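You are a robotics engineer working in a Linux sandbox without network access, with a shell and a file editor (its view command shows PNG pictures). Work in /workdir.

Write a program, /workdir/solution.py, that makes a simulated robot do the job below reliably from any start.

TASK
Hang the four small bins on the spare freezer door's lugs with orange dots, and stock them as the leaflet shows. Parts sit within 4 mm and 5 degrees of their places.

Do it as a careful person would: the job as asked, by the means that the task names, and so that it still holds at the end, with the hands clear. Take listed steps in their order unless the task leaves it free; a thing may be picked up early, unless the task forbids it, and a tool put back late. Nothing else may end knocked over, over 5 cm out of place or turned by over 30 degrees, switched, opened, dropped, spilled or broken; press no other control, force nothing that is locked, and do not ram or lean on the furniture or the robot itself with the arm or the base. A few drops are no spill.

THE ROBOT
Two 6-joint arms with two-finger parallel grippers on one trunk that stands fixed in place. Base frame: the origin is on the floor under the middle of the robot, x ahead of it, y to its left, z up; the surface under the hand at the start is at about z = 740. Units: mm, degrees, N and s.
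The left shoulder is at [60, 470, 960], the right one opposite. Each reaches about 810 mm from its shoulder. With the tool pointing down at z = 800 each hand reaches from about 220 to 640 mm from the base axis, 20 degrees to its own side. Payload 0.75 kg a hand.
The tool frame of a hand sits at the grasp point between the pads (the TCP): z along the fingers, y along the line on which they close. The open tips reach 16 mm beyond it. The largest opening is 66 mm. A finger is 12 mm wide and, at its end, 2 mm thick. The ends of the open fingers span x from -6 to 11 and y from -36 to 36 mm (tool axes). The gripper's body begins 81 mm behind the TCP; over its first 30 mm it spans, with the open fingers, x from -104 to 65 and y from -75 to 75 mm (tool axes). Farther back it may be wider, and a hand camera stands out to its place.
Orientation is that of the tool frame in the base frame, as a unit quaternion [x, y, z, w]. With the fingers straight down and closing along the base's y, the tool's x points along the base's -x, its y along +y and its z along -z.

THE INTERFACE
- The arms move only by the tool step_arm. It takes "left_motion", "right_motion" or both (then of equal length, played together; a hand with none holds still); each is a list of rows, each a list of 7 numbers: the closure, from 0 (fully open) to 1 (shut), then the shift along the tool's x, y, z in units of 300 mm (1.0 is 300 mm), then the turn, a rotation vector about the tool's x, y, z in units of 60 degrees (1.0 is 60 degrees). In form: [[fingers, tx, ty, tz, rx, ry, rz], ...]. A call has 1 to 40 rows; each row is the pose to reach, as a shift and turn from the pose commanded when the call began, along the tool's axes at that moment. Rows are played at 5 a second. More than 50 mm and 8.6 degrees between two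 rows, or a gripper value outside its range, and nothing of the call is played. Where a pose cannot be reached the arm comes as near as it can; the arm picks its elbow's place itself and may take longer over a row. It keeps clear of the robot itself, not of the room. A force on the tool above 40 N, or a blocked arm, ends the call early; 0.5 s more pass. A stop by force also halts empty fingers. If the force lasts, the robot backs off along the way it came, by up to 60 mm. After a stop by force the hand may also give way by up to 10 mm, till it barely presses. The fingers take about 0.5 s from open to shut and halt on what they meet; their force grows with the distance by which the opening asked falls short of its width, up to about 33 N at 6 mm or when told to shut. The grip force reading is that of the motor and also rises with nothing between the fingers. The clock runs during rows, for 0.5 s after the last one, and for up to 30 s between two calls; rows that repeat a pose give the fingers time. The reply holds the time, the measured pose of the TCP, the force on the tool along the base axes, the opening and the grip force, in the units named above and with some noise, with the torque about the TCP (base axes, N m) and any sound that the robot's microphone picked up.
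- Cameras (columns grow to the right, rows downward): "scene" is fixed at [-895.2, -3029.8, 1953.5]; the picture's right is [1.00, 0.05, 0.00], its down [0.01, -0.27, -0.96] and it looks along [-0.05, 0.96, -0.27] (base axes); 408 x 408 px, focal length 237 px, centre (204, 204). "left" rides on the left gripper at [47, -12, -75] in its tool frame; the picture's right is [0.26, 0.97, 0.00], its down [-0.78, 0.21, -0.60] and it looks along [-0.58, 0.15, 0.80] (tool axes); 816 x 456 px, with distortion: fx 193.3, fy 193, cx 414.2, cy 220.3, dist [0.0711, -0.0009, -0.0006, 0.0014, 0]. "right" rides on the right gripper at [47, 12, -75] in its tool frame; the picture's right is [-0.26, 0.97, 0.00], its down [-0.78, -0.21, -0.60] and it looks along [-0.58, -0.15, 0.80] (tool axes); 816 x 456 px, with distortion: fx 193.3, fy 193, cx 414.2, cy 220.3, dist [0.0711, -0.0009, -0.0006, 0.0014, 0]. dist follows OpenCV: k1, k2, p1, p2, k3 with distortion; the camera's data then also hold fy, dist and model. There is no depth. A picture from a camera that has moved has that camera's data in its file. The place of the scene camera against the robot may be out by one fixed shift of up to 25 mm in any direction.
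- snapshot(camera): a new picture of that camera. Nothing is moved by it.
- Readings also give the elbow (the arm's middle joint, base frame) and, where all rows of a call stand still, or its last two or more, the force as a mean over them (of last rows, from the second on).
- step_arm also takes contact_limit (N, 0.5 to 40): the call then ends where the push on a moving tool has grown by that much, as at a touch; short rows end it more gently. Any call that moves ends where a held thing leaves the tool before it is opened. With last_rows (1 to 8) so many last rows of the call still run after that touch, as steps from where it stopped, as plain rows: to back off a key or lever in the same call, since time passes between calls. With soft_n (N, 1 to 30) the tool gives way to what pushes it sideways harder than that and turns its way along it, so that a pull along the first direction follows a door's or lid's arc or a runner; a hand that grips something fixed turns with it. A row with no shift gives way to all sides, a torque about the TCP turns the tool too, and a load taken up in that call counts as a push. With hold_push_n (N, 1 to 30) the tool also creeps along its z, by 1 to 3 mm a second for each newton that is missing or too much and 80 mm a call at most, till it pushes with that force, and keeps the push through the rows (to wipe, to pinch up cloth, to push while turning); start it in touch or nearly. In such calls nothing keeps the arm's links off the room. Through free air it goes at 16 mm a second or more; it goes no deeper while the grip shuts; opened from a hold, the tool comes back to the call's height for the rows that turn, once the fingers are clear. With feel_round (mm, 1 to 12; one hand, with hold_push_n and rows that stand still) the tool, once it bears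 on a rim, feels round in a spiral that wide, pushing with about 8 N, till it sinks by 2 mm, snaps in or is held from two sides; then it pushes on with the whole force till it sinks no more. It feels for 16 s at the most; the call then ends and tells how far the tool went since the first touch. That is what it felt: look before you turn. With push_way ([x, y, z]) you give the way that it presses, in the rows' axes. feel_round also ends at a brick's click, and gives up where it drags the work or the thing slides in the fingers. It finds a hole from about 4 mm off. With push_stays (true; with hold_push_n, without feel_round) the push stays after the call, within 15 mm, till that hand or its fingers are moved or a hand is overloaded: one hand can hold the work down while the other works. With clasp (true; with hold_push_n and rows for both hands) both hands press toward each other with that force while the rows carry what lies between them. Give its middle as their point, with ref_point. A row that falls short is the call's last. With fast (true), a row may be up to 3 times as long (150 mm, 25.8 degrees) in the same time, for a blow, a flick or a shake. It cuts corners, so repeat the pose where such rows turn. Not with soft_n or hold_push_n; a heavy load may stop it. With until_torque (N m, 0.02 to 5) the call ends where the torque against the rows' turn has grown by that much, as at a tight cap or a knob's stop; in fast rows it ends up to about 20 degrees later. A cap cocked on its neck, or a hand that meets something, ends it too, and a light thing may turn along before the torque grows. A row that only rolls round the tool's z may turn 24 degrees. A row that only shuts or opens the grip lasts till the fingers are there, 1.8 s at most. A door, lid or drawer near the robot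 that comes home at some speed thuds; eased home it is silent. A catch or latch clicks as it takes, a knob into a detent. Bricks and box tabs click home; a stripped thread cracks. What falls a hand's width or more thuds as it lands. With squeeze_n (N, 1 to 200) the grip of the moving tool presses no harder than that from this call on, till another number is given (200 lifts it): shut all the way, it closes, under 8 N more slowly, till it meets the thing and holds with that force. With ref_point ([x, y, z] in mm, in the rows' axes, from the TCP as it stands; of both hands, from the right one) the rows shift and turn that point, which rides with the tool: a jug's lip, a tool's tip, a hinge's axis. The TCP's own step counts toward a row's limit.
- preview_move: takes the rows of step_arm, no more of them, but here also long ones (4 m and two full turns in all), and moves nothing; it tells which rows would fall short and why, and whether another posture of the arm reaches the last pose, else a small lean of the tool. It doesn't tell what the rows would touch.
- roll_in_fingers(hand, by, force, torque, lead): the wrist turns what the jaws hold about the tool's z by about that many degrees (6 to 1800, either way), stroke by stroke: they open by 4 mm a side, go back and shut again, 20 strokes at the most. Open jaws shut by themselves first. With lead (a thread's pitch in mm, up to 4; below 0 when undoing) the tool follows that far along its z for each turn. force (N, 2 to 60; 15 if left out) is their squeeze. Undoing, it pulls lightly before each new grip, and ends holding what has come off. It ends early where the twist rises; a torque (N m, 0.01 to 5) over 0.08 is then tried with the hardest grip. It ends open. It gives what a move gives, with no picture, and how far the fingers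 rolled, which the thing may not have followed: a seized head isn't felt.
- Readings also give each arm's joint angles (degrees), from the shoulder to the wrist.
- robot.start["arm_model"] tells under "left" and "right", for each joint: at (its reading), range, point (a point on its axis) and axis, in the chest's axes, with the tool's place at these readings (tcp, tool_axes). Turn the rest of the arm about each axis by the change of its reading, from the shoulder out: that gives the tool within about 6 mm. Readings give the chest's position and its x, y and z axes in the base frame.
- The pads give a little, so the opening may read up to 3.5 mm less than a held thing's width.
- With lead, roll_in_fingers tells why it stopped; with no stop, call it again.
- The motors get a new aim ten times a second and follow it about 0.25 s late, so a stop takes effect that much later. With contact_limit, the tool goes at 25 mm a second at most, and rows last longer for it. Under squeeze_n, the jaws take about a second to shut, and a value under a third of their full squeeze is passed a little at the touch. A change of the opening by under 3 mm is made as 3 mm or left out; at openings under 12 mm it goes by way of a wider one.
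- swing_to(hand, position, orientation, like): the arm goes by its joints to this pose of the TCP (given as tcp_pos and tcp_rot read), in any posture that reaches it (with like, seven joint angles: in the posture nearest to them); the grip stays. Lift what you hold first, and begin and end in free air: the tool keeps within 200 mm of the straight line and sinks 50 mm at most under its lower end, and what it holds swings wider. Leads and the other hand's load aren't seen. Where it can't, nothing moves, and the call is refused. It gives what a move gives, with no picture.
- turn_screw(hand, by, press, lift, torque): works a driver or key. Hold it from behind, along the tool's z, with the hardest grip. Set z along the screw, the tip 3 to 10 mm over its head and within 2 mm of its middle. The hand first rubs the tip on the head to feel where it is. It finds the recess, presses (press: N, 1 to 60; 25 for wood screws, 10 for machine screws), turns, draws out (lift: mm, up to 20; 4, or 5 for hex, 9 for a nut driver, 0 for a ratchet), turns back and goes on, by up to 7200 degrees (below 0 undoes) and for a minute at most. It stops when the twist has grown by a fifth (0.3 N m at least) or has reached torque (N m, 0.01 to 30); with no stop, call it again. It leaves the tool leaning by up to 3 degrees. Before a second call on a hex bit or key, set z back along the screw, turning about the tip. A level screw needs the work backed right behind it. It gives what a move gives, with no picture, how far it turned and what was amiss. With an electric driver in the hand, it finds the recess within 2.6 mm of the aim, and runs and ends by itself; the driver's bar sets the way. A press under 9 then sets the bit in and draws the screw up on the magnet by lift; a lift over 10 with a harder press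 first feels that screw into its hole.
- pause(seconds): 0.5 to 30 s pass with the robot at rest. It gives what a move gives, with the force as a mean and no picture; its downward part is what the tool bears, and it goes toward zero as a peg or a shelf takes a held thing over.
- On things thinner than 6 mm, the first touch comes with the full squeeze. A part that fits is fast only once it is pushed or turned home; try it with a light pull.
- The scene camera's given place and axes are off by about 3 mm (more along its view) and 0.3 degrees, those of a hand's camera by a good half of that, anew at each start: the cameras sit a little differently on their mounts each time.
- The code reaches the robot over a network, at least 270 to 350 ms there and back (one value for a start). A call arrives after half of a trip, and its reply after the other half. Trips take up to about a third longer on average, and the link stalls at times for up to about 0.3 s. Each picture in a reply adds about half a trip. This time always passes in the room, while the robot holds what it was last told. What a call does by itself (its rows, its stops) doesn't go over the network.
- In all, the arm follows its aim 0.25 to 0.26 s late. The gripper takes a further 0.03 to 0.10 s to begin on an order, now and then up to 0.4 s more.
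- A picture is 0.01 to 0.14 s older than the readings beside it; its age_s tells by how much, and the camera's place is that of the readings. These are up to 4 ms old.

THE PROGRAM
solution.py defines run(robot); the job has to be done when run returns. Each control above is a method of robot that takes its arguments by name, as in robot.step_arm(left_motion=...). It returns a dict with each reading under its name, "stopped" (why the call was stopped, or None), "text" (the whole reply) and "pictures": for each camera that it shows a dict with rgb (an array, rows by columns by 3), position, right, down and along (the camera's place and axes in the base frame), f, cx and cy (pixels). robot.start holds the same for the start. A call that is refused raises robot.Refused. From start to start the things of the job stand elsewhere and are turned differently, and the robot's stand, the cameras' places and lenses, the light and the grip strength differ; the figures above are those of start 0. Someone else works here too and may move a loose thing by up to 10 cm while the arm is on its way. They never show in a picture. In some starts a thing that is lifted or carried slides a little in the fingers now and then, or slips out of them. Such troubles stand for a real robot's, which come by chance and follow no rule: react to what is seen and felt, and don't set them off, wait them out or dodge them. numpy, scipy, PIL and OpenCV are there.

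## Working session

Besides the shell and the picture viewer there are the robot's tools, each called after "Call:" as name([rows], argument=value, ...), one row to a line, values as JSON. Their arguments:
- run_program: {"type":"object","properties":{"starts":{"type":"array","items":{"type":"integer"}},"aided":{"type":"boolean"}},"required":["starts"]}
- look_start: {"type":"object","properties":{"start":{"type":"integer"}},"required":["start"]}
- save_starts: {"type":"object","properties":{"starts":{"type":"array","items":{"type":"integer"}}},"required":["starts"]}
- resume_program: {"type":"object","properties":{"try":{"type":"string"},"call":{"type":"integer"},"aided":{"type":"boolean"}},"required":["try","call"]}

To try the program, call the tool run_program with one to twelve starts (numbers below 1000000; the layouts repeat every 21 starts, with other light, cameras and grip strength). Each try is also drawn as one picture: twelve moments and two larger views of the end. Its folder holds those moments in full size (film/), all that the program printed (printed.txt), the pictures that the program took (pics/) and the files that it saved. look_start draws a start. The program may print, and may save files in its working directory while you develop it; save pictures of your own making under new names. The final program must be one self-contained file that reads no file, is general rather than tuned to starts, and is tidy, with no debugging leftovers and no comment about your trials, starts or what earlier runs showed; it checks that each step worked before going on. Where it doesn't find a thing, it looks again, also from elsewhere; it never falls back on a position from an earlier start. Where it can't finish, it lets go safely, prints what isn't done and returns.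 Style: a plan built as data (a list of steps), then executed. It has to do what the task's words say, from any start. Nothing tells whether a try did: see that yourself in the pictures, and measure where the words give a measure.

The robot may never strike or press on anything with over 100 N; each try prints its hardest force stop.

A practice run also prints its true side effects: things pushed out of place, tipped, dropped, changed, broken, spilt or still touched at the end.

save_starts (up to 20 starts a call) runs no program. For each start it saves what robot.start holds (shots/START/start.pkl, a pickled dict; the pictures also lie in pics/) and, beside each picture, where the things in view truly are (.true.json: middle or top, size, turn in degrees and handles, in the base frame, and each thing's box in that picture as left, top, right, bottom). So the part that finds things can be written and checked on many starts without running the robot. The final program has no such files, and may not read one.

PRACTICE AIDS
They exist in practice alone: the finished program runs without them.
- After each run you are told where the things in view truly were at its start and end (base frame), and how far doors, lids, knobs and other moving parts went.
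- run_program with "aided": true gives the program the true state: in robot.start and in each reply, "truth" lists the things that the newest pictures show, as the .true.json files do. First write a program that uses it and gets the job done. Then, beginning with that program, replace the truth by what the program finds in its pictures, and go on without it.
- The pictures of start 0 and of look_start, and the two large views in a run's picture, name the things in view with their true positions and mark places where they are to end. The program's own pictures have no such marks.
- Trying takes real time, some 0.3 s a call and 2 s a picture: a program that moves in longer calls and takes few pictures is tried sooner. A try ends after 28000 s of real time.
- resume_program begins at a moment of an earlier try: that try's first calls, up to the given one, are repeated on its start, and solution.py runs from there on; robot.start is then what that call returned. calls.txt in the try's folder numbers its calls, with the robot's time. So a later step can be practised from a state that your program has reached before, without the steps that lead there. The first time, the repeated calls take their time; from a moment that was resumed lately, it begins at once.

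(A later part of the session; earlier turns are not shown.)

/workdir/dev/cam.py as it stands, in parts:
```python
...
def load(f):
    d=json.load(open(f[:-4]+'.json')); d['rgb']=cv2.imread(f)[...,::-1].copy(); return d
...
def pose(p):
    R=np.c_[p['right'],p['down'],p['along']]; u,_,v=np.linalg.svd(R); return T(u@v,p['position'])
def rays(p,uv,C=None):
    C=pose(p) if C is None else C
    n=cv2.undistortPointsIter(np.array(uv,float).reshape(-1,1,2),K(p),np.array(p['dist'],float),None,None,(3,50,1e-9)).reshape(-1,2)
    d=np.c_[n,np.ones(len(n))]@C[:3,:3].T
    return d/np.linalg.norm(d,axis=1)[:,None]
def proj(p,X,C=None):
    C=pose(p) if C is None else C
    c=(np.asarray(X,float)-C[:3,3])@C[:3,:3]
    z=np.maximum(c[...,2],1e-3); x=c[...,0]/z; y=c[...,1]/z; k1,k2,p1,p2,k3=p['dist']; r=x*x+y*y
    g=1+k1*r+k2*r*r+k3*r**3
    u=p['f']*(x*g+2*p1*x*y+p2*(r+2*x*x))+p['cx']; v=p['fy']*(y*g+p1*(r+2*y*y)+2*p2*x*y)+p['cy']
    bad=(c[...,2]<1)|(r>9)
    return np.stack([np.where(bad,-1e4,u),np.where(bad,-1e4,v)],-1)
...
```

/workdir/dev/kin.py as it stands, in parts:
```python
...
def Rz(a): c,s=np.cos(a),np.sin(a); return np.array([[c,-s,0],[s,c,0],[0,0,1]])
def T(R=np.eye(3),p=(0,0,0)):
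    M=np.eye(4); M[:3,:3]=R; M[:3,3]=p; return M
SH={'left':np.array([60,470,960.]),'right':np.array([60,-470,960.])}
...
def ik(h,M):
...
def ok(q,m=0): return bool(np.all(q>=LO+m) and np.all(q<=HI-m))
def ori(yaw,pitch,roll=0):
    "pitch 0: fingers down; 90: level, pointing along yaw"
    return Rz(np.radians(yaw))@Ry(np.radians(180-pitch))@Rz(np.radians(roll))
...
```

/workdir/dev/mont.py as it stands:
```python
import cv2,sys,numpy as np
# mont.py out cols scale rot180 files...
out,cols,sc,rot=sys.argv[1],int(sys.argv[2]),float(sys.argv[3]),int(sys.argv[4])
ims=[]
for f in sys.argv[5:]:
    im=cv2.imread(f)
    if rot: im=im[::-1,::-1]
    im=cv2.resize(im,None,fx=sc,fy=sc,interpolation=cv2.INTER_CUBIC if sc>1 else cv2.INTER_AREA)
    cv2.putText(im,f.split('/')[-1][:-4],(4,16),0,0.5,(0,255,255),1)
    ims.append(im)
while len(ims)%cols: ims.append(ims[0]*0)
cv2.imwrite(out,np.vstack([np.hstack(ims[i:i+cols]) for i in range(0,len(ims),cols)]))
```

View /workdir/pics/m.png

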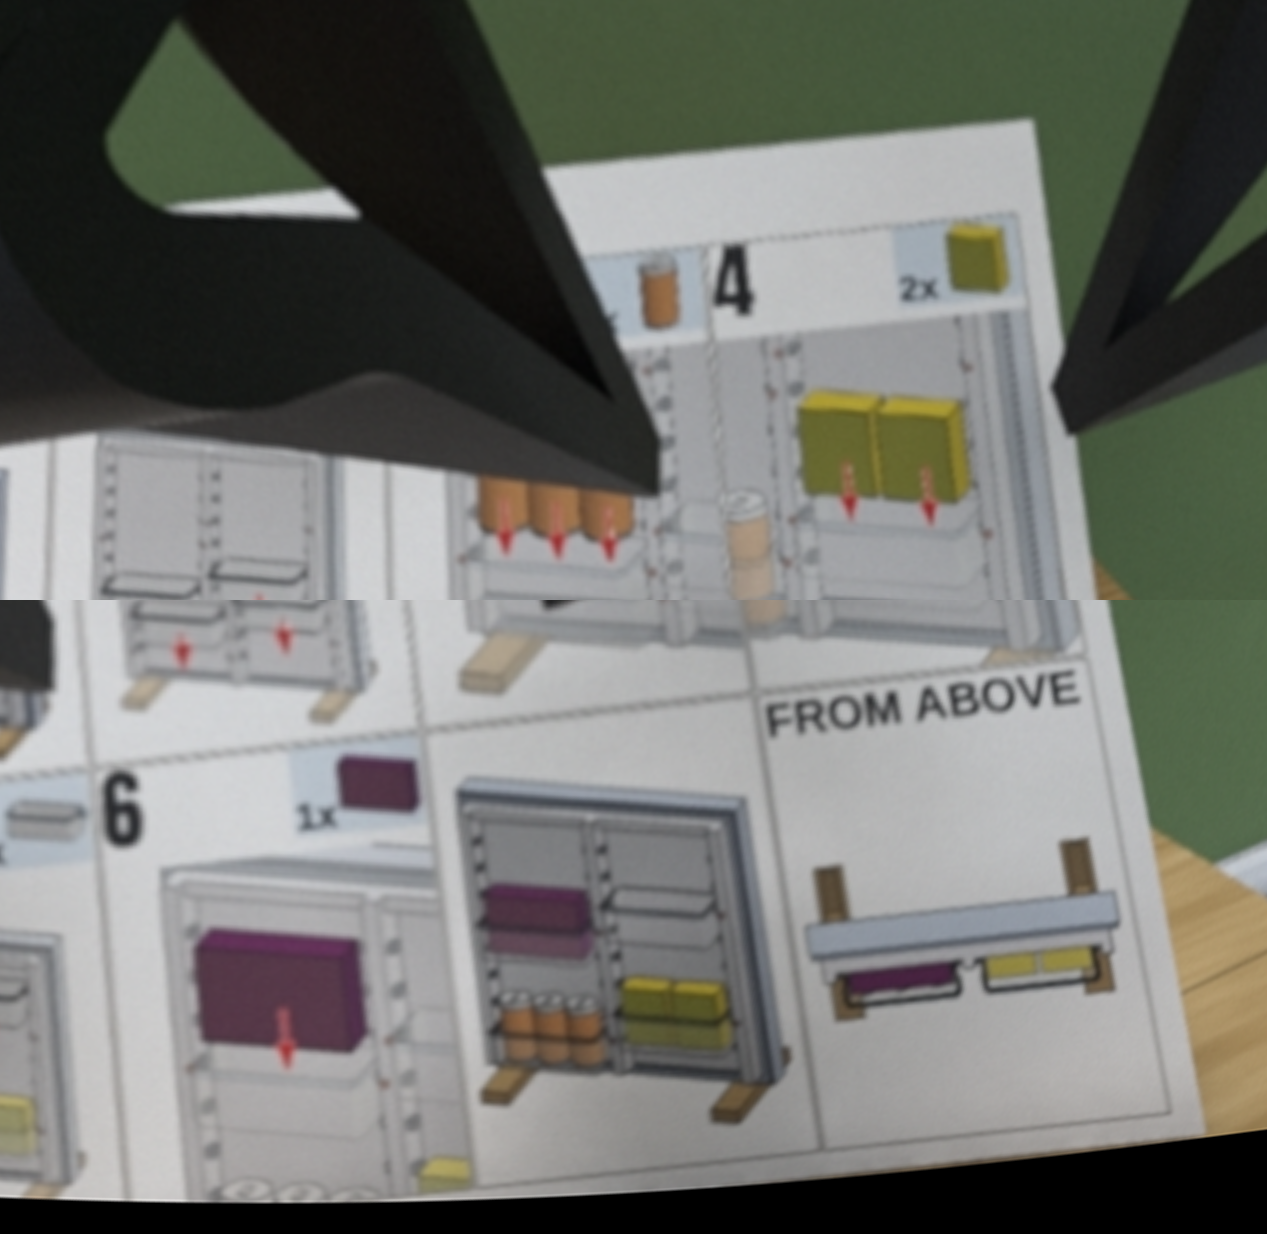

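```bash
cd /workdir; cat > dev/ex1.py <<'EOF'
import pickle
def run(robot):
    log=[]
    cur={h:np.delete(robot.start[h+'_joint angles'],2) for h in SH}
    def swing(h,p,R,name,snap=True,cam=None):
        M=T(R,p); qs=sorted([q for q in ik(h,M) if ok(q)],key=lambda q:np.abs(q-cur[h]).max())
        if not qs: print(name,'no ik'); return
        try:
            r=robot.swing_to(hand=h,position=list(map(float,p)),orientation=Rot.from_matrix(R).as_quat().tolist(),like=np.insert(qs[0],2,0).tolist())
        except robot.Refused as e:
            print(name,'refused',e); return
        if r['stopped']: print(name,r['stopped'])
        cur[h]=np.delete(r[h+'_joint angles'],2)
        if snap:
            r=robot.pause(seconds=0.5)
            s=robot.snapshot(camera=cam or h); log.append((name,h,M,r,s))
    # leaflet
    c=np.array([800,-372,873.]); a=np.radians(-15); r_=np.array([np.sin(a),-np.cos(a),0]); t=np.radians(27); f=np.array([np.cos(a),np.sin(a),0]); up=f*np.sin(t)+np.array([0,0,np.cos(t)]); n=np.cross(r_,up)
    swing('right',(650,-450,1000),ori(0,40),'x',False)
    for u,v in [(160,90),(60,90),(60,-10),(160,-20),(150,-40),(50,-40)]:
        swing('right',c+u*r_+v*up+n*45,ori(-10,50),'leaf')
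    swing('right',(600,-450,1000),ori(0,40),'x',False)
    swing('right',(400,-400,1100),ori(0,0),'x',False)
    # gripper
    swing('right',(380,-60,1050),ori(90,90),'x',False)
    for roll in (0,90,-90):
        swing('left',(380,130,1000),ori(0,0,roll),'grip',cam='right')
    swing('left',(380,100,1080),ori(-90,90,0),'grip',cam='right')
    swing('left',(380,100,1080),ori(-90,90,90),'grip',cam='right')
    swing('left',(400,300,1100),ori(0,0),'x',False)
    # door by right
    for p,o in [((450,-100,1000),(30,60)),((540,-80,920),(30,60)),((540,-50,1050),(30,75)),((500,0,1100),(40,80)),((520,-150,950),(60,60)),((480,-50,950),(10,50)),((500,-50,950),(10,60,80))]:
        swing('right',p,ori(*o),'door')
    swing('right',(400,-400,1100),ori(0,0),'x',False)
    for p,o in [((450,250,1000),(-20,50)),((560,330,900),(-10,50)),((560,250,900),(-10,50)),((560,130,900),(-30,50)),((560,100,1000),(-30,60)),((560,200,1080),(-20,70)),((560,330,1080),(-10,70)),((560,330,1150),(-10,80)),((560,330,950),(-10,60,-80)),((560,250,950),(-10,60,80)),((580,300,900),(30,50)),((580,420,950),(-70,50)),((560,460,950),(-80,20))]:
        swing('left',p,ori(*o),'door')
    pickle.dump(log,open('log.pkl','wb'))
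EOF
(sed '/^if __name__/,$d' dev/kin.py; cat dev/ex1.py) > solution.py
```

```text
(no output)
```

Call:
run_program(starts=[1], aided=true)

```text
start 1: the program ran to its end; ended at 142 s after 99 calls; force stops 0; side effects: none; picture: runs/005_start1/film.png
truly, at the start (base frame, mm): small door bin middle [397.0, 451.0, 774.0], turned -90.0 degrees; small door bin middle [397.0, 239.0, 774.0], turned -90.0 degrees; small door bin middle [503.0, 451.0, 774.0], turned -90.0 degrees; small door bin middle [503.0, 239.0, 774.0], turned -90.0 degrees; peach nectar can middle [399.0, 35.0, 793.0], turned -110.0 degrees; peach nectar can middle [399.0, -49.0, 793.0], turned -85.0 degrees; peach nectar can middle [399.0, -133.0, 793.0], turned -60.0 degrees; lemon ice carton middle [399.0, -233.0, 790.0], turned -87.0 degrees; lemon ice carton middle [484.0, -243.0, 790.0], turned 25.0 degrees; freeze pop box middle [499.0, -35.0, 793.0], turned -88.0 degrees; blue t-shirt middle [490.0, -495.0, 779.0], its own corners (two of the hem, then the upper outer ends) [[409.0, -490.0, 746.0], [485.0, -472.0, 745.0], [506.0, -593.0, 745.0], [429.0, -422.0, 747.0]], the middle of its top edge [582.0, -548.0, 746.0], 17% lying open; white tub middle [481.0, -505.0, 777.0], turned -90.0 degrees; spare freezer door middle [685.0, 116.0, 981.0], turned -90.0 degrees
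truly, at the end (base frame, mm): small door bin middle [397.0, 451.0, 774.0], turned -90.0 degrees; small door bin middle [397.0, 239.0, 774.0], turned -90.0 degrees; small door bin middle [503.0, 451.0, 774.0], turned -90.0 degrees; small door bin middle [503.0, 239.0, 774.0], turned -90.0 degrees; peach nectar can middle [399.0, 35.0, 793.0], turned -110.0 degrees; peach nectar can middle [399.0, -49.0, 793.0], turned -85.0 degrees; peach nectar can middle [399.0, -133.0, 793.0], turned -60.0 degrees; lemon ice carton middle [399.0, -233.0, 790.0], turned -87.0 degrees; lemon ice carton middle [484.0, -243.0, 790.0], turned 25.0 degrees; freeze pop box middle [499.0, -35.0, 793.0], turned -88.0 degrees; bin tray middle [451.0, 345.0, 747.0], turned -90.0 degrees; blue t-shirt middle [490.0, -495.0, 779.0], its own corners (two of the hem, then the upper outer ends) [[409.0, -490.0, 746.0], [485.0, -472.0, 745.0], [506.0, -593.0, 745.0], [429.0, -422.0, 747.0]], the middle of its top edge [582.0, -548.0, 746.0], 17% lying open; green shorts middle [477.0, 767.0, 777.0], its own corners (two of the hem, then the upper outer ends) [[425.0, 776.0, 745.0], [430.0, 659.0, 745.0], [538.0, 644.0, 747.0], [565.0, 794.0, 747.0]], the middle of its top edge [493.0, 689.0, 745.0], 18% lying open; red tub middle [476.0, 758.0, 777.0], turned -90.0 degrees; white tub middle [481.0, -505.0, 777.0], turned -90.0 degrees; spare freezer door middle [707.0, 127.0, 981.0], turned -97.0 degrees
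truly, parts that move: white pizza box front wall turns from 90 (shut) to 0 (open) degrees: -0 at the start, -0 to -0 on the way, -0 at the end; white pizza box inner wall turns from 90 (shut) to 0 (open) degrees: 0 at the start, 0 to 0 on the way, 0 at the end
```

```bash
cd /workdir; cat runs/005_start1/printed.txt; python3 -c "
import pickle,cv2,numpy as np
l=pickle.load(open('runs/005_start1/log.pkl','rb'))
for i,(n,h,M,r,s) in enumerate(l):
    d=[t for t in s['truth'] if 'freezer door' in t['name']]
    print(i,n,h,M[:3,3].round(),r[h+'_tcp_pos'],r[h+'_wrist_force'],[(t['centre'],t['yaw']) for t in d])
    cv2.imwrite(f'pics/e{i:02d}.png',list(s['pictures'].values())[0]['rgb'][...,::-1])
"; python3 dev/mont.py pics/m.png 2 1 1 pics/e0[6-9].png pics/e10.png
```

```text
0 leaf right [ 759. -527.  974.] [755.5, -525.7, 957.0] [-13.1, 0.6, -0.4] [([685.0, 116.0, 981.0], -90.0)]
1 leaf right [ 785. -430.  974.] [784.8, -426.1, 961.0] [1.5, 1.0, 2.9] [([685.0, 116.0, 981.0], -90.0)]
2 leaf right [ 741. -418.  885.] [733.2, -421.6, 850.7] [0.5, 1.0, -4.9] []
3 leaf right [ 711. -514.  876.] [705.8, -516.9, 848.9] [11.0, 0.3, -5.1] [([685.0, 116.0, 981.0], -90.0)]
4 leaf right [ 705. -502.  858.] [701.1, -504.8, 842.4] [3.9, 0.2, -0.6] [([685.0, 116.0, 981.0], -90.0)]
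5 leaf right [ 731. -405.  858.] [725.1, -402.3, 844.5] [-9.8, -2.1, 3.6] []
6 grip left [ 380.  130. 1000.] [377.6, 128.8, 995.6] [0.0, -2.1, 3.7] [([685.0, 116.0, 981.0], -90.0)]
7 grip left [ 380.  130. 1000.] [378.0, 129.6, 993.1] [-0.2, -1.2, 1.8] [([685.0, 116.0, 981.0], -90.0)]
8 grip left [ 380.  130. 1000.] [378.7, 129.6, 992.2] [0.4, -1.3, 1.4] [([685.0, 116.0, 981.0], -90.0)]
9 grip left [ 380.  100. 1080.] [380.9, 96.9, 1066.6] [6.8, -5.2, -2.4] [([685.0, 116.0, 981.0], -90.0)]
10 grip left [ 380.  100. 1080.] [379.4, 97.4, 1066.0] [7.3, -4.4, -2.9] [([685.0, 116.0, 981.0], -90.0)]
11 door right [ 450. -100. 1000.] [449.2, -104.3, 979.2] [0.6, 0.2, -1.6] [([685.0, 116.0, 981.0], -90.0)]
12 door right [540. -80. 920.] [534.7, -81.7, 908.0] [-6.1, -3.1, 3.9] [([685.0, 116.0, 981.0], -90.0)]
13 door right [ 540.  -50. 1050.] [539.7, -50.2, 1022.1] [4.5, 3.1, -2.0] [([685.0, 116.0, 981.0], -90.0)]
14 door right [ 500.    0. 1100.] [501.2, 1.8, 1070.6] [0.4, 1.9, -2.9] [([685.0, 116.0, 981.0], -90.0)]
15 door right [ 520. -150.  950.] [518.1, -149.7, 933.7] [8.1, 4.6, -2.4] [([685.0, 116.0, 981.0], -90.0)]
16 door right [480. -50. 950.] [478.4, -54.7, 938.1] [-4.3, -7.9, 0.2] [([685.0, 116.0, 981.0], -90.0)]
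17 door right [500. -50. 950.] [498.5, -50.9, 942.9] [-0.3, -0.5, 2.1] [([685.0, 116.0, 981.0], -90.0)]
18 door left [ 450.  250. 1000.] [451.3, 253.1, 988.9] [6.7, -3.6, 0.8] [([685.0, 116.0, 981.0], -90.0)]
19 door left [560. 330. 900.] [553.9, 329.7, 890.8] [-7.1, 0.7, 2.1] [([685.0, 116.0, 981.0], -90.0)]
20 door left [560. 250. 900.] [555.9, 253.5, 890.4] [-6.2, 3.6, 2.0] [([685.0, 116.0, 981.0], -90.0)]
21 door left [560. 130. 900.] [556.8, 136.0, 888.2] [-5.7, 5.7, 1.9] [([685.0, 116.0, 981.0], -90.0)]
22 door left [ 560.  100. 1000.] [558.8, 104.0, 972.5] [2.8, -1.0, -3.1] [([685.0, 116.0, 981.0], -90.0)]
23 door left [ 560.  200. 1080.] [560.9, 196.5, 1061.8] [8.8, -4.5, -0.8] [([685.0, 116.0, 981.0], -90.0)]
24 door left [ 560.  330. 1080.] [561.1, 327.9, 1065.6] [8.1, -4.0, -0.5] [([685.0, 116.0, 981.0], -90.0)]
25 door left [ 560.  330. 1150.] [562.3, 330.7, 1129.2] [2.3, -1.0, -1.3] [([685.0, 116.0, 981.0], -90.0)]
26 door left [560. 330. 950.] [558.3, 330.1, 944.3] [-0.1, 1.2, 1.1] [([685.0, 116.0, 981.0], -90.0)]
27 door left [560. 250. 950.] [556.5, 254.5, 939.3] [-5.5, 3.1, 2.4] [([685.0, 116.0, 981.0], -90.0)]
28 door left [580. 300. 900.] [576.6, 304.9, 890.6] [-6.7, 5.3, 2.0] [([685.0, 116.0, 981.0], -90.0)]
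29 door left [580. 420. 950.] [575.8, 417.5, 930.3] [-0.2, -0.7, -3.6] [([707.0, 127.0, 981.0], -97.0)]
30 door left [560. 460. 950.] [556.3, 462.6, 930.5] [-0.2, -0.2, -4.1] [([707.0, 127.0, 981.0], -97.0)]
```

View /workdir/pics/m.png

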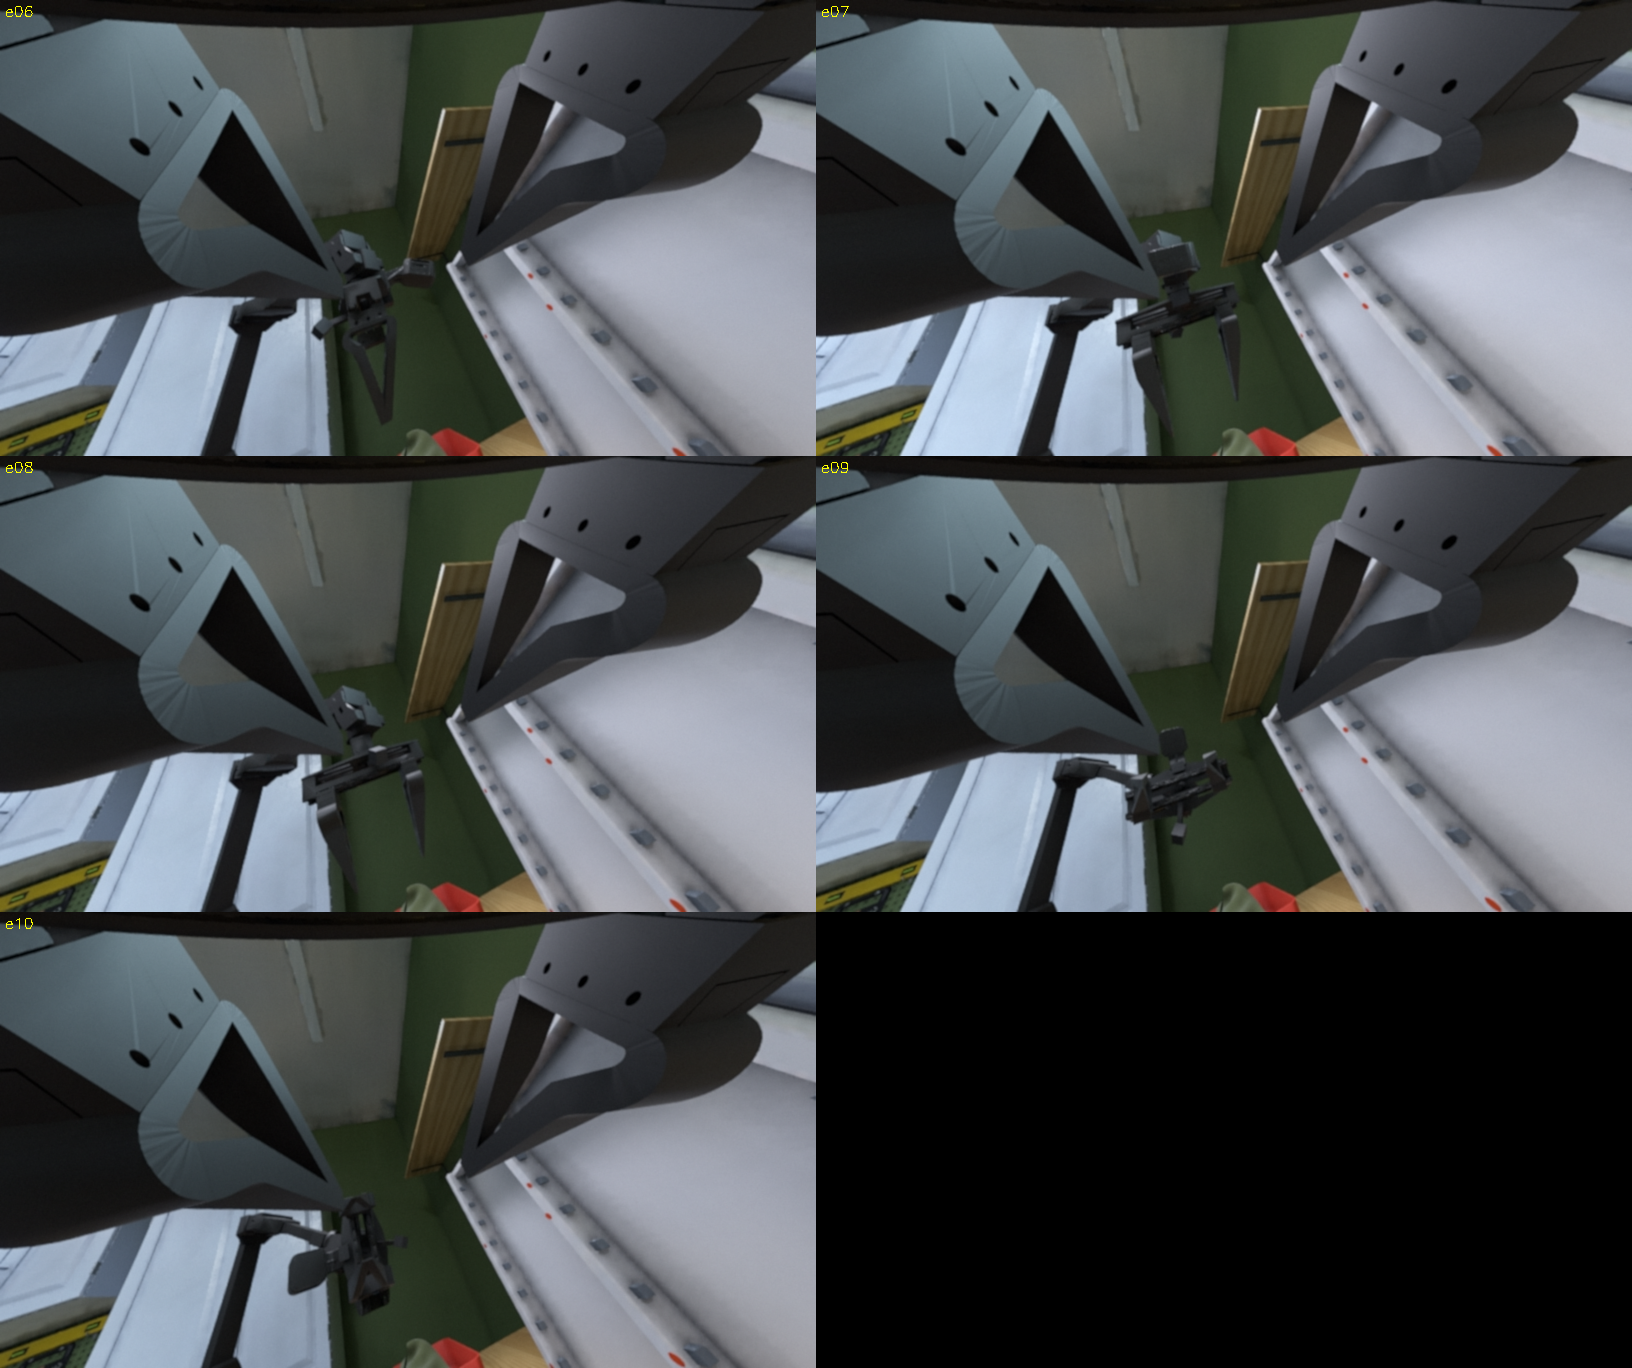

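```bash
cd /workdir; python3 dev/mont.py pics/m.png 2 1 1 pics/e19.png pics/e21.png pics/e25.png pics/e28.png pics/e12.png pics/e30.png; python3 -c "
import cv2,numpy as np
ims=[]
for i in (6,7,9,10):
    im=cv2.imread(f'pics/e{i:02d}.png')[::-1,::-1][215:445,270:450]
    im=(255*(im/255.)**0.55).astype(np.uint8)
    ims.append(cv2.resize(im,None,fx=2.5,fy=2.5,interpolation=cv2.INTER_CUBIC))
cv2.imwrite('pics/m2.png',np.hstack(ims))
"
```

```text
(no output)
```

View /workdir/pics/m.png

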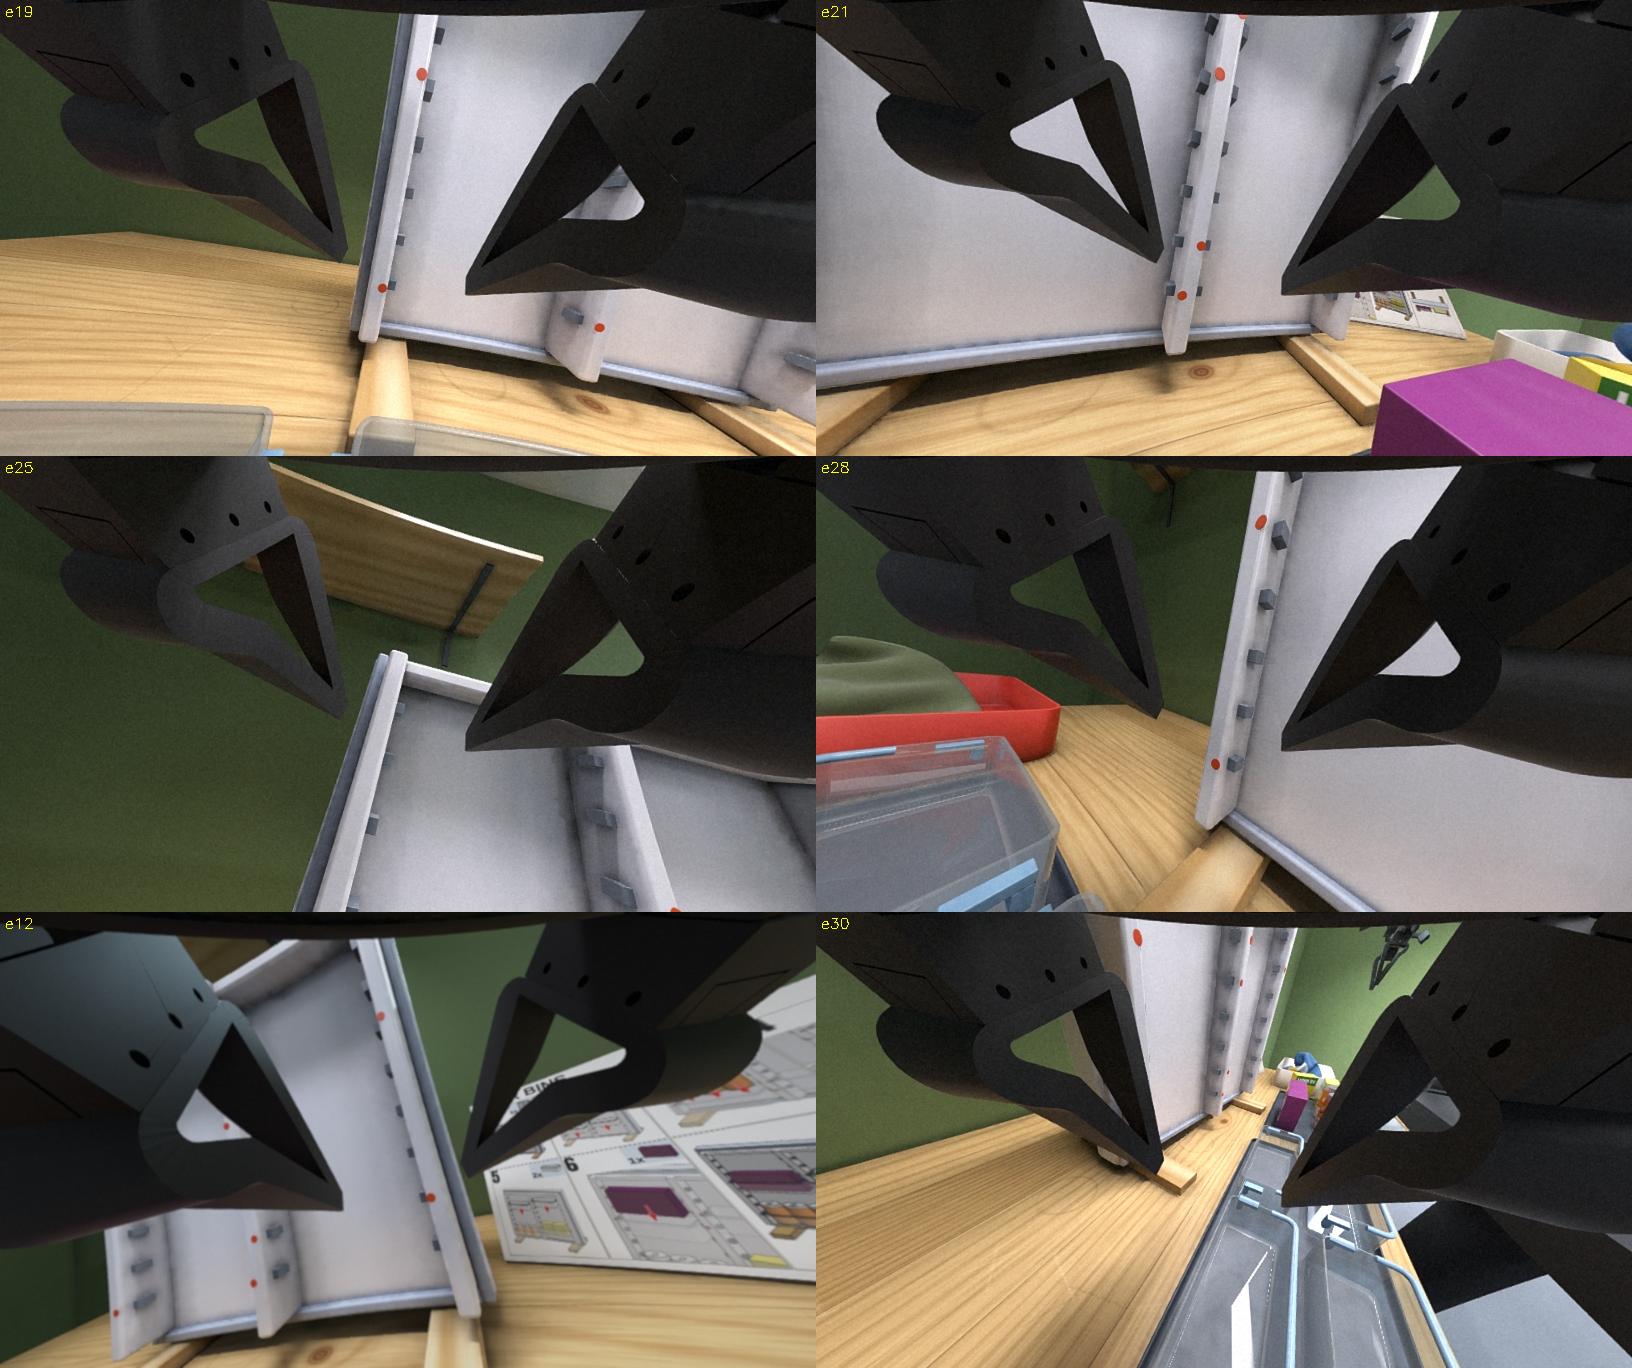

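View /workdir/pics/m2.png

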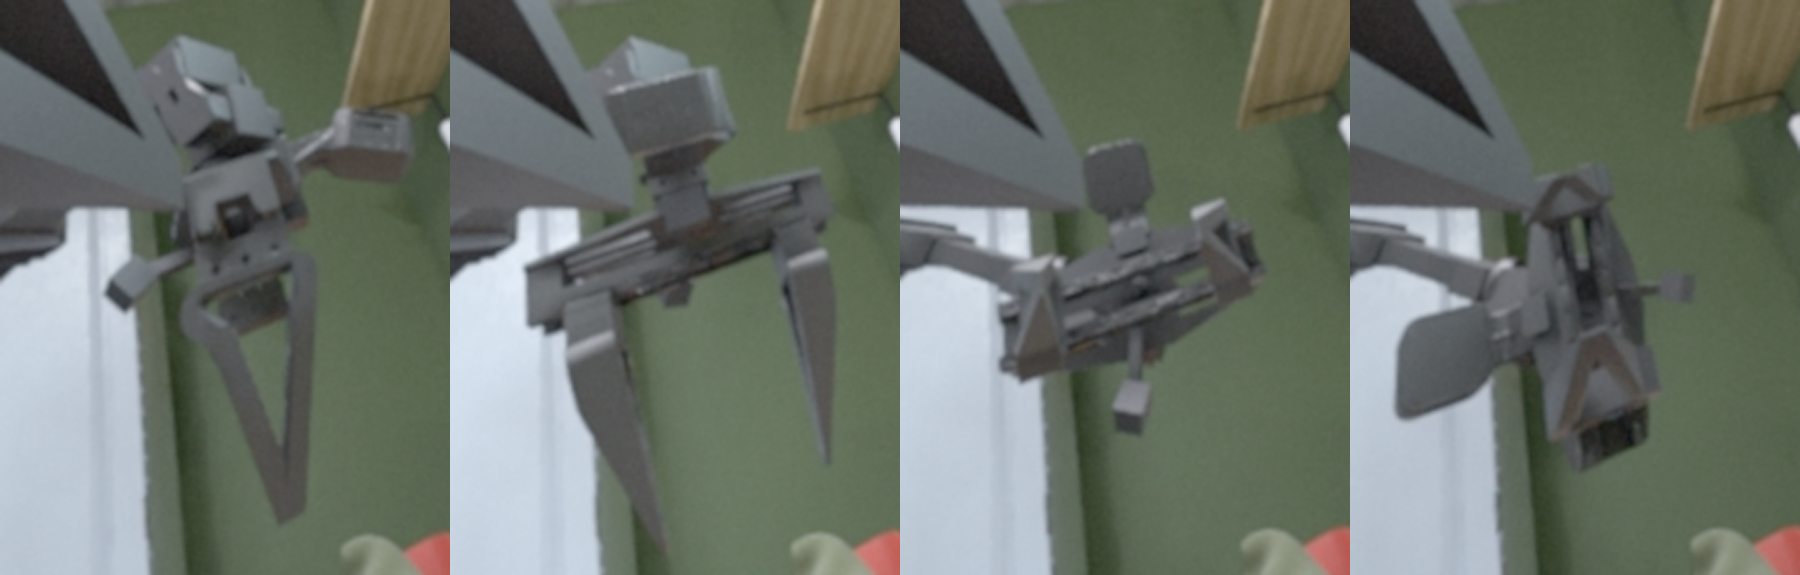

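```bash
cd /workdir/dev; cat > ba1.py <<'EOF'
from cam import *
import pickle
from scipy.optimize import least_squares
np.set_printoptions(suppress=True,precision=1,linewidth=160)
l=pickle.load(open('../runs/005_start1/log.pkl','rb'))
def dots(p):
    im=p['rgb'].astype(float); r,g,b=im[...,0],im[...,1],im[...,2]
    m=((r>1.45*g)&(r>1.7*b)&(r>70)&(g>0.9*b)).astype(np.uint8)
    n,lab,st,c=cv2.connectedComponentsWithStats(m); out=[]
    for i in range(1,n):
        if 6<=st[i,4]<900 and st[i,4]>0.5*st[i,2]*st[i,3]:
            k=(lab==i).astype(np.uint8); ring=(cv2.dilate(k,np.ones((9,9)))>0)&~(cv2.dilate(k,np.ones((5,5)))>0)
            v=im[ring]; md=np.median(v,0)
            if md[2]>0.85*md[0] and md.min()>70 and (v.max(1)<55).mean()<0.05: out.append((c[i,0],c[i,1],st[i,4]))
    return np.array(out)
for i in range(6,29):
    n,h,M,r,s=l[i]; p=list(s['pictures'].values())[0]; d=dots(p)
    if not len(d): print(i); continue
    C=pose(p); D=rays(p,d[:,:2]); X=C[:3,3]+D*((640-C[0,3])/D[:,0])[:,None]
    print(i,' '.join(f'({x[1]:.0f},{x[2]:.0f})' for x in X))
EOF
python3 ba1.py
```

```text
6 (191,874) (212,1029) (204,1083)
7 (213,1029) (204,1083)
8 (213,1029) (204,1083)
9 (213,1029) (204,1083)
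10 (213,1029) (204,1083)
11 (205,803) (196,855) (-49,875) (-322,945) (-41,1065)
12 (591,746) (216,787) (206,845) (-60,866) (230,1016) (-49,1062)
13 (-120,899) (553,969) (205,992) (-164,954) (-57,1057)
14 (467,959) (176,987) (170,1040) (-62,1057)
15 (-195,863) (-179,863) (-36,865) (-233,915) (-26,1080)
16 (176,830) (168,879) (-55,889) (-53,1072)
17 (-54,880)
18 (129,823) (340,817) (-76,875) (120,870) (132,1007) (123,1051)
19 (140,842) (335,837) (337,1020)
20 (133,836) (340,831) (340,1019)
21 (127,826) (117,873) (128,1010)
22 (128,821) (118,870) (-84,876) (129,1010) (120,1056)
23 (-148,980) (130,1016) (-65,1063) (342,1010) (122,1061)
24 (137,1022) (130,1065) (335,1016)
25 (128,1075)
26 (327,815)
27 (335,1016) (134,841) (125,885) (133,1017)
28 (343,827) (343,1021)
```

```bash
cd /workdir/dev; cat > ba2.py <<'EOF'
exec(open('ba1.py').read().split('for i in range(6,29)')[0])
# nominal dots
N=np.array([[620,340,835],[620,340,1020],[620,121,835],[620,121,1020],[620,111,881],[620,111,1066],[620,-108,881],[620,-108,1066.]])
obs=[]
for i in range(9,29):
    n,h,M,r,s=l[i]; p=list(s['pictures'].values())[0]; d=dots(p)
    if len(d)<1: continue
    if i==9: h='right'
    if i==10: continue
    C=pose(p); D=rays(p,d[:,:2]); X=C[:3,3]+D*((615-C[0,3])/D[:,0])[:,None]
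    print(i,' '.join(f'({x[1]:.0f},{x[2]:.0f})' for x in X))
EOF
python3 ba2.py
```

```text
9 (181,1026) (173,1075)
11 (174,819) (166,867) (-57,884) (-305,948) (-50,1057)
12 (498,767) (172,803) (163,853) (-67,871) (184,1001) (-58,1041)
13 (-115,913) (465,973) (165,993) (-153,960) (-60,1049)
14 (406,968) (150,993) (145,1040) (-60,1055)
15 (-199,873) (-185,873) (-62,875) (-231,918) (-53,1059)
16 (153,842) (145,886) (-55,895) (-54,1060)
17 (-49,893)
18 (142,839) (334,834) (-45,886) (134,882) (144,1007) (137,1047)
19 (167,851) (335,846) (336,1004)
20 (151,846) (327,842) (328,1003)
21 (133,837) (125,877) (134,994)
22 (129,845) (121,886) (-51,891) (130,1005) (122,1043)
23 (-93,990) (143,1020) (-23,1061) (323,1016) (136,1059)
24 (166,1026) (160,1063) (334,1021)
25 (160,1078)
26 (321,843)
27 (330,1007) (163,861) (155,898) (163,1008)
28 (326,842) (325,999)
```

```bash
cd /workdir/dev; cat > truepose.py <<'EOF'
from cam import *
from scipy.optimize import least_squares
import itertools
SGN=np.array(list(itertools.product((-.5,.5),repeat=3)))
def dT(x): return T(Rot.from_rotvec(np.radians(x[3:6])).as_matrix(),x[:3])
def logT(M): return np.r_[M[:3,3],np.degrees(Rot.from_matrix(M[:3,:3]).as_rotvec())]
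def truepose(p,things,verbose=False):
    C0=pose(p); it=[]
    for t in things:
        if 'box' not in t or 'size' not in t or t.get('tilt',0)>0: continue
        X=np.array(t['centre'])+(SGN*t['size'])@Rz(np.radians(t['yaw'])).T
        c=(X-C0[:3,3])@C0[:3,:3]
        if (c[:,2]<20).any() or (np.hypot(c[:,0],c[:,1])/c[:,2]>2.2).any(): continue
        it.append((t,X))
    def res(x):
        C=C0@dT(x); o=[]
        for t,X in it:
            uv=proj(p,X,C); o+=list(np.r_[uv.min(0),uv.max(0)]-t['box'])
        return np.r_[o,x[:3]/30,x[3:]/20]
    s=least_squares(res,np.zeros(6),loss='soft_l1')
    if verbose:
        for k,(t,X) in enumerate(it): print('    ',t['name'],t['box'],s.fun[4*k:4*k+4].round(1),res(np.zeros(6))[4*k:4*k+4].round(1))
    return C0@dT(s.x),len(it),np.median(np.abs(s.fun[:-6])) if it else 9,s.x
if __name__=='__main__':
    import pickle
    np.set_printoptions(suppress=True,precision=1,linewidth=160)
    for s in range(20):
      for h in ('left','right'):
        p=load(f'../shots/{s}/pics/000_{h}.png'); th=json.load(open(f'../shots/{s}/pics/000_{h}.true.json'))['things']
        C,n,e,x=truepose(p,th,s==0 and h=='left'); print(s,h,n,round(e,2),x)
EOF
python3 truepose.py
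```

```text
     small door bin [448, 143, 529, 196] [-5.7 -1.6 -1.  -0. ] [-5.2  8.6  2.5  9.3]
     small door bin [366, 119, 449, 178] [-0.1 -3.4  3.1  0.5] [-1.5 10.2  1.9 10.8]
     small door bin [434, 180, 504, 220] [-4.  -3.  -0.3  3.2] [-2.4  7.4  4.  13.9]
     small door bin [362, 161, 434, 209] [-1.2 -3.2  2.1  0.4] [-1.5  9.2  2.3 11.5]
     peach nectar can [293, 106, 337, 146] [ 0.1 -4.1  3.9  4.8] [-1.1 12.2  3.3 18.5]
     peach nectar can [240, 91, 298, 133] [-1.5 -1.4  2.6  2.2] [-0.2 17.8  3.6 17.6]
     peach nectar can [173, 77, 250, 123] [-6.7  1.7  6.8 -0.4] [ 0.4 23.  10.3 18.6]
     lemon ice carton [68, 40, 202, 99] [ 0.2  1.   3.2 -2.9] [19.8 32.8 10.9 19.4]
     lemon ice carton [111, 90, 218, 147] [-0.3  0.9 -1.5 -2. ] [12.7 24.4  4.7 16.4]
     freeze pop box [229, 133, 330, 168] [ 1.6  0.7 -0.2 16.8] [ 3.5 17.5  0.4 30. ]
0 left 10 1.66 [-20.3  -0.3 -13.5  -3.4   2.3  -0.9]
0 right 6 2.42 [ -3.3  31.7 -13.4   4.2  -0.4   0.5]
1 left 10 1.42 [-15.6  14.8 -10.7   0.1   0.6   0.3]
1 right 7 2.77 [  3.4  11.  -16.4  -1.8   1.3   3.8]
2 left 9 1.94 [-15.2  10.8 -28.3   1.4   0.5  -1.1]
2 right 7 2.93 [-13.8  -5.4 -22.   -1.5  -1.5  -1.7]
3 left 10 1.35 [-18.5  20.7 -16.4   2.5   3.3   0.8]
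3 right 7 2.37 [  2.8   4.1 -30.6   0.3  -5.7   0.6]
4 left 9 1.79 [-24.1  26.8 -11.2   1.7   5.    1.4]
4 right 6 1.83 [ -7.9  17.3 -14.1   2.    1.7  -0.5]
5 left 10 1.97 [-13.5   3.4 -13.7   0.1   0.4  -1.1]
5 right 7 2.68 [  1.5  27.9 -10.1   3.2  -1.4  -1.3]
6 left 8 1.18 [-15.6  18.4 -28.9   4.3  -1.5   1.1]
6 right 5 1.7 [ -3.7  14.2 -16.    3.2   2.    1.6]
7 left 8 1.67 [-32.3  32.7   2.9   1.9   2.1   5.8]
7 right 6 1.33 [11.  74.  12.   7.8 -3.7 -3.7]
8 left 10 1.33 [-16.5  12.9 -16.8  -1.7   2.4   2.6]
8 right 7 3.43 [ -8.3  18.2 -25.7   1.5  -1.2  -1.7]
9 left 9 1.61 [-17.7  54.  -12.    8.9   0.3   4.2]
9 right 7 1.93 [-10.9  23.2  -3.6   2.    3.5   0.9]
10 left 10 1.87 [-14.8   6.9 -14.9   0.6   1.3   1.3]
10 right 7 3.27 [-13.    0.3 -29.3  -0.4  -1.2  -0.2]
11 left 9 1.94 [-15.1  28.6  -7.7   1.7   0.1   0.5]
11 right 6 3.66 [ -6.8   8.8 -35.4   0.5  -3.2  -2.3]
12 left 9 1.24 [-10.9   2.1 -12.2  -0.    1.5   0. ]
12 right 6 2.73 [ -6.9   0.  -13.2  -2.1  -3.2   2.4]
13 left 10 2.03 [-16.2  11.1 -32.9   2.4   1.5  -0.4]
13 right 7 2.97 [-10.4   4.9 -22.5  -1.1  -4.8  -1.7]
14 left 10 2.21 [-11.3  12.3  -7.4   0.4   1.2   4.1]
14 right 7 2.54 [ -8.   12.4 -16.2   0.7  -4.2  -0.2]
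15 left 9 1.11 [-15.8  16.3 -14.3   1.5   3.3   0.5]
15 right 6 1.77 [ -9.6   7.9 -17.    0.2   0.4  -2.2]
16 left 9 1.31 [-7.2 13.1 -9.7  1.3  0.9  2.4]
16 right 6 2.35 [-13.5  -9.  -28.7  -3.9  -1.6  -0.1]
17 left 10 1.73 [-26.6  68.9   5.8   6.9   6.7   3.1]
17 right 7 2.46 [ 2.2 31.2 -5.  -0.3 -2.2  1.9]
18 left 10 2.13 [-25.2   9.5 -16.8  -1.2   7.2  -0. ]
18 right 7 2.13 [  0.8  13.4 -18.9   1.2   0.2   4.7]
19 left 10 2.41 [ -7.9  -1.7 -18.9  -2.5   2.4   1.3]
19 right 6 2.64 [-20.5 -12.  -18.8  -3.   -1.1  -0.1]
```

```bash
cd /workdir/dev; cat > ba2.py <<'EOF'
exec(open('ba1.py').read().split('for i in range(6,29)')[0])
from truepose import dT,logT
import glob
N=np.array([[620,340,835],[620,340,1020],[620,121,835],[620,121,1020],[620,111,881],[620,111,1066],[620,-108,881],[620,-108,1066.]])
pics=[]
for i in range(9,29):
    n,h,M,r,s=l[i]; p=list(s['pictures'].values())[0]
    if i==9: h='right'
    if i==10: continue
    pics.append((f'5:{i}',h,p,r))
l3=pickle.load(open('../runs/003_start1/log.pkl','rb'))
for n,s in l3:
    if n[:4] in('door','bins'): pics.append(('3:'+n,'left',s['pictures']['left'],None))
def assoc(p,d,N):
    C0=pose(p); best=None
    for j in range(len(d)):
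        for k in range(len(N)):
            def f(x): return np.r_[(proj(p,N[k],C0@dT(x))-d[j,:2])/1,x[:3]/20,x[3:]/4]
            x=least_squares(f,np.zeros(6)).x
            for thr in (25,12,6):
                uv=proj(p,N,C0@dT(x)); D=np.linalg.norm(uv[None]-d[:,None,:2],axis=2); m=[(a,D[a].argmin()) for a in range(len(d)) if D[a].min()<thr and D[:,D[a].argmin()].argmin()==a]
                if not m: break
                a,b=np.array(m).T
                s=least_squares(lambda x:np.r_[(proj(p,N[b],C0@dT(x))-d[a,:2]).ravel()/2,x[:3]/20,x[3:]/4],x); x=s.x
            if not m: continue
            sc=6*len(m)-s.cost
            if best is None or sc>best[0]: best=(sc,x,a,b)
    return best
O=[]
for n,h,p,r in pics:
    d=dots(p)
    if len(d)<3: continue
    sc,x,a,b=assoc(p,d,N); print(n,h,round(sc,1),x,len(d),b)
    if len(a)>=3: O.append((n,h,p,x,d[a,:2],b))
def model(m):
    xf,yo,yi,z0,dz=m
    return np.array([[xf,116+yo,z0],[xf,116+yo,z0+4*dz],[xf,116+yi,z0],[xf,116+yi,z0+4*dz],[xf,116-yi,z0+dz],[xf,116-yi,z0+5*dz],[xf,116-yo,z0+dz],[xf,116-yo,z0+5*dz]])
def res(v):
    N=model(v[:5]); o=[]
    for k,(n,h,p,x,d,b) in enumerate(O):
        x=v[5+6*k:11+6*k]; o+=[(proj(p,N[b],pose(p)@dT(x))-d).ravel()/0.4,x[:3]/20,x[3:]/4]
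    return np.concatenate(o)
s=least_squares(res,np.r_[[620,224,5,835,46],np.concatenate([o[3] for o in O])],loss='soft_l1')
print(s.x[:5])
for k,(n,h,p,x,d,b) in enumerate(O):
    x=s.x[5+6*k:11+6*k]; C=pose(p)@dT(x); E=C@np.linalg.inv(pose(p))
    print(n,h,C[:3,3]-pose(p)[:3,3],logT(E)[3:],np.abs(proj(p,model(s.x[:5])[b],C)-d).max().round(1),len(b))
pickle.dump([(n,h,p,pose(p)@dT(s.x[5+6*k:11+6*k])) for k,(n,h,p,x,d,b) in enumerate(O)],open('poses1.pkl','wb'))
EOF
python3 ba2.py
```

```text
5:11 right 20.6 [-28.5   8.9 -30.1  -1.7  -4.5   2.4] 5 [2 4 6 7]
5:12 right 30.4 [-16.4  14.  -23.1  -2.9  -5.8   2.8] 6 [0 2 4 6 3 7]
5:13 right 14.7 [-14.4  18.7 -24.2  -3.9  -6.    1.8] 5 [1 3 7]
5:14 right 20.7 [ -4.2  20.9 -25.7  -4.9  -5.2   1.6] 4 [1 3 5 7]
5:15 right 9.5 [-18.6   6.8 -32.8  -2.8  -3.3   1.4] 5 [6 7]
5:16 right 20.5 [-34.3   6.5 -24.3   1.1  -3.9   1.9] 4 [2 4 6 7]
5:18 left 32.5 [  3.4   9.7 -27.4  -0.3  -2.8   0.8] 6 [2 0 6 4 3 5]
5:19 left 16.3 [ 13.7   7.2 -23.5   2.7  -3.3   0.5] 3 [2 0 1]
5:20 left 11.7 [ -0.8  -0.9 -15.2  -0.6   0.8   0.3] 3 [0 1]
5:21 left 17.4 [-10.1   0.6 -16.8  -1.1  -1.2   0.5] 3 [2 4 3]
5:22 left 28.4 [ -6.2   7.6 -17.    0.   -3.5   0.1] 5 [2 4 6 3 5]
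5:23 left 17.0 [ -1.7   8.3 -15.3   0.6  -4.3   0.1] 5 [3 7 5]
5:24 left 11.3 [ -1.7   3.  -17.    0.1  -2.9  -0.2] 3 [3 5]
5:27 left 21.3 [-24.2  16.4 -22.8   0.6   1.8  -0.5] 4 [1 2 4 3]
3:door1 left 37.1 [ -0.2   6.4 -34.8  -1.1  -3.3   0.3] 7 [0 2 6 4 3 5 1]
3:door2 left 32.6 [ -5.6  26.1 -24.9   4.1  -1.9   0.2] 6 [6 2 0 4 3 5]
3:door3 left 28.9 [  2.9   5.9 -20.9   2.   -3.3  -0.1] 6 [2 6 4 3 5]
3:door4 left 23.2 [ -4.8   5.9 -15.5  -0.3  -3.3  -0.1] 5 [2 6 4 3]
3:bins1 left 15.8 [ 26.2  -5.8 -12.5  -1.6  -2.1   1.3] 4 [0 4 1]
[631.1 205.6   4.6 835.4  44.2]
5:11 right [ 2.1 -7.2  1.4] [ 2.   1.2 -7. ] 0.1 4
5:12 right [ 4.5 -5.7  7.3] [ 3.2 -0.1 -6.8] 0.2 6
5:13 right [ 3.8 -8.4  6.3] [ 4.   0.9 -6.3] 0.0 3
5:14 right [ 5.2 -7.8  7.2] [ 4.6  1.3 -5.8] 0.1 4
5:16 right [-1.2 -6.8  2.7] [ 0.8  2.9 -6.7] 0.1 4
5:18 left [ 2.8 -2.6 -1.7] [ 0.1 -1.6 -2.5] 0.2 6
5:19 left [-2.8 -5.5 -2. ] [ 0.4  0.5 -3. ] 0.0 3
5:21 left [-0.9 -6.2  2.2] [ 0.1 -1.2 -0.8] 0.0 3
5:22 left [-0.5 -2.  -0.4] [ 0.2 -1.4 -2.3] 0.1 5
5:23 left [-2.  -3.5 -2. ] [ 1.   0.2 -2.8] 0.0 3
5:27 left [ -9.2 -12.9  -3.1] [0.3 0.3 0. ] 0.1 4
3:door1 left [ 1.9 -2.6 -1.6] [ 0.4 -0.7 -2.7] 0.2 7
3:door2 left [-1.5 -1.5 -4.8] [ 1.1  0.8 -2.5] 0.1 6
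3:door3 left [-3.5 -1.3 -4.9] [ 1.8  1.1 -1.9] 0.1 5
3:door4 left [-1.  -4.8  1.5] [-0.  -1.4 -2.2] 0.1 4
3:bins1 left [ 1.4 -3.2 -7.4] [ 0.6 -3.  -1.1] 0.1 3
```

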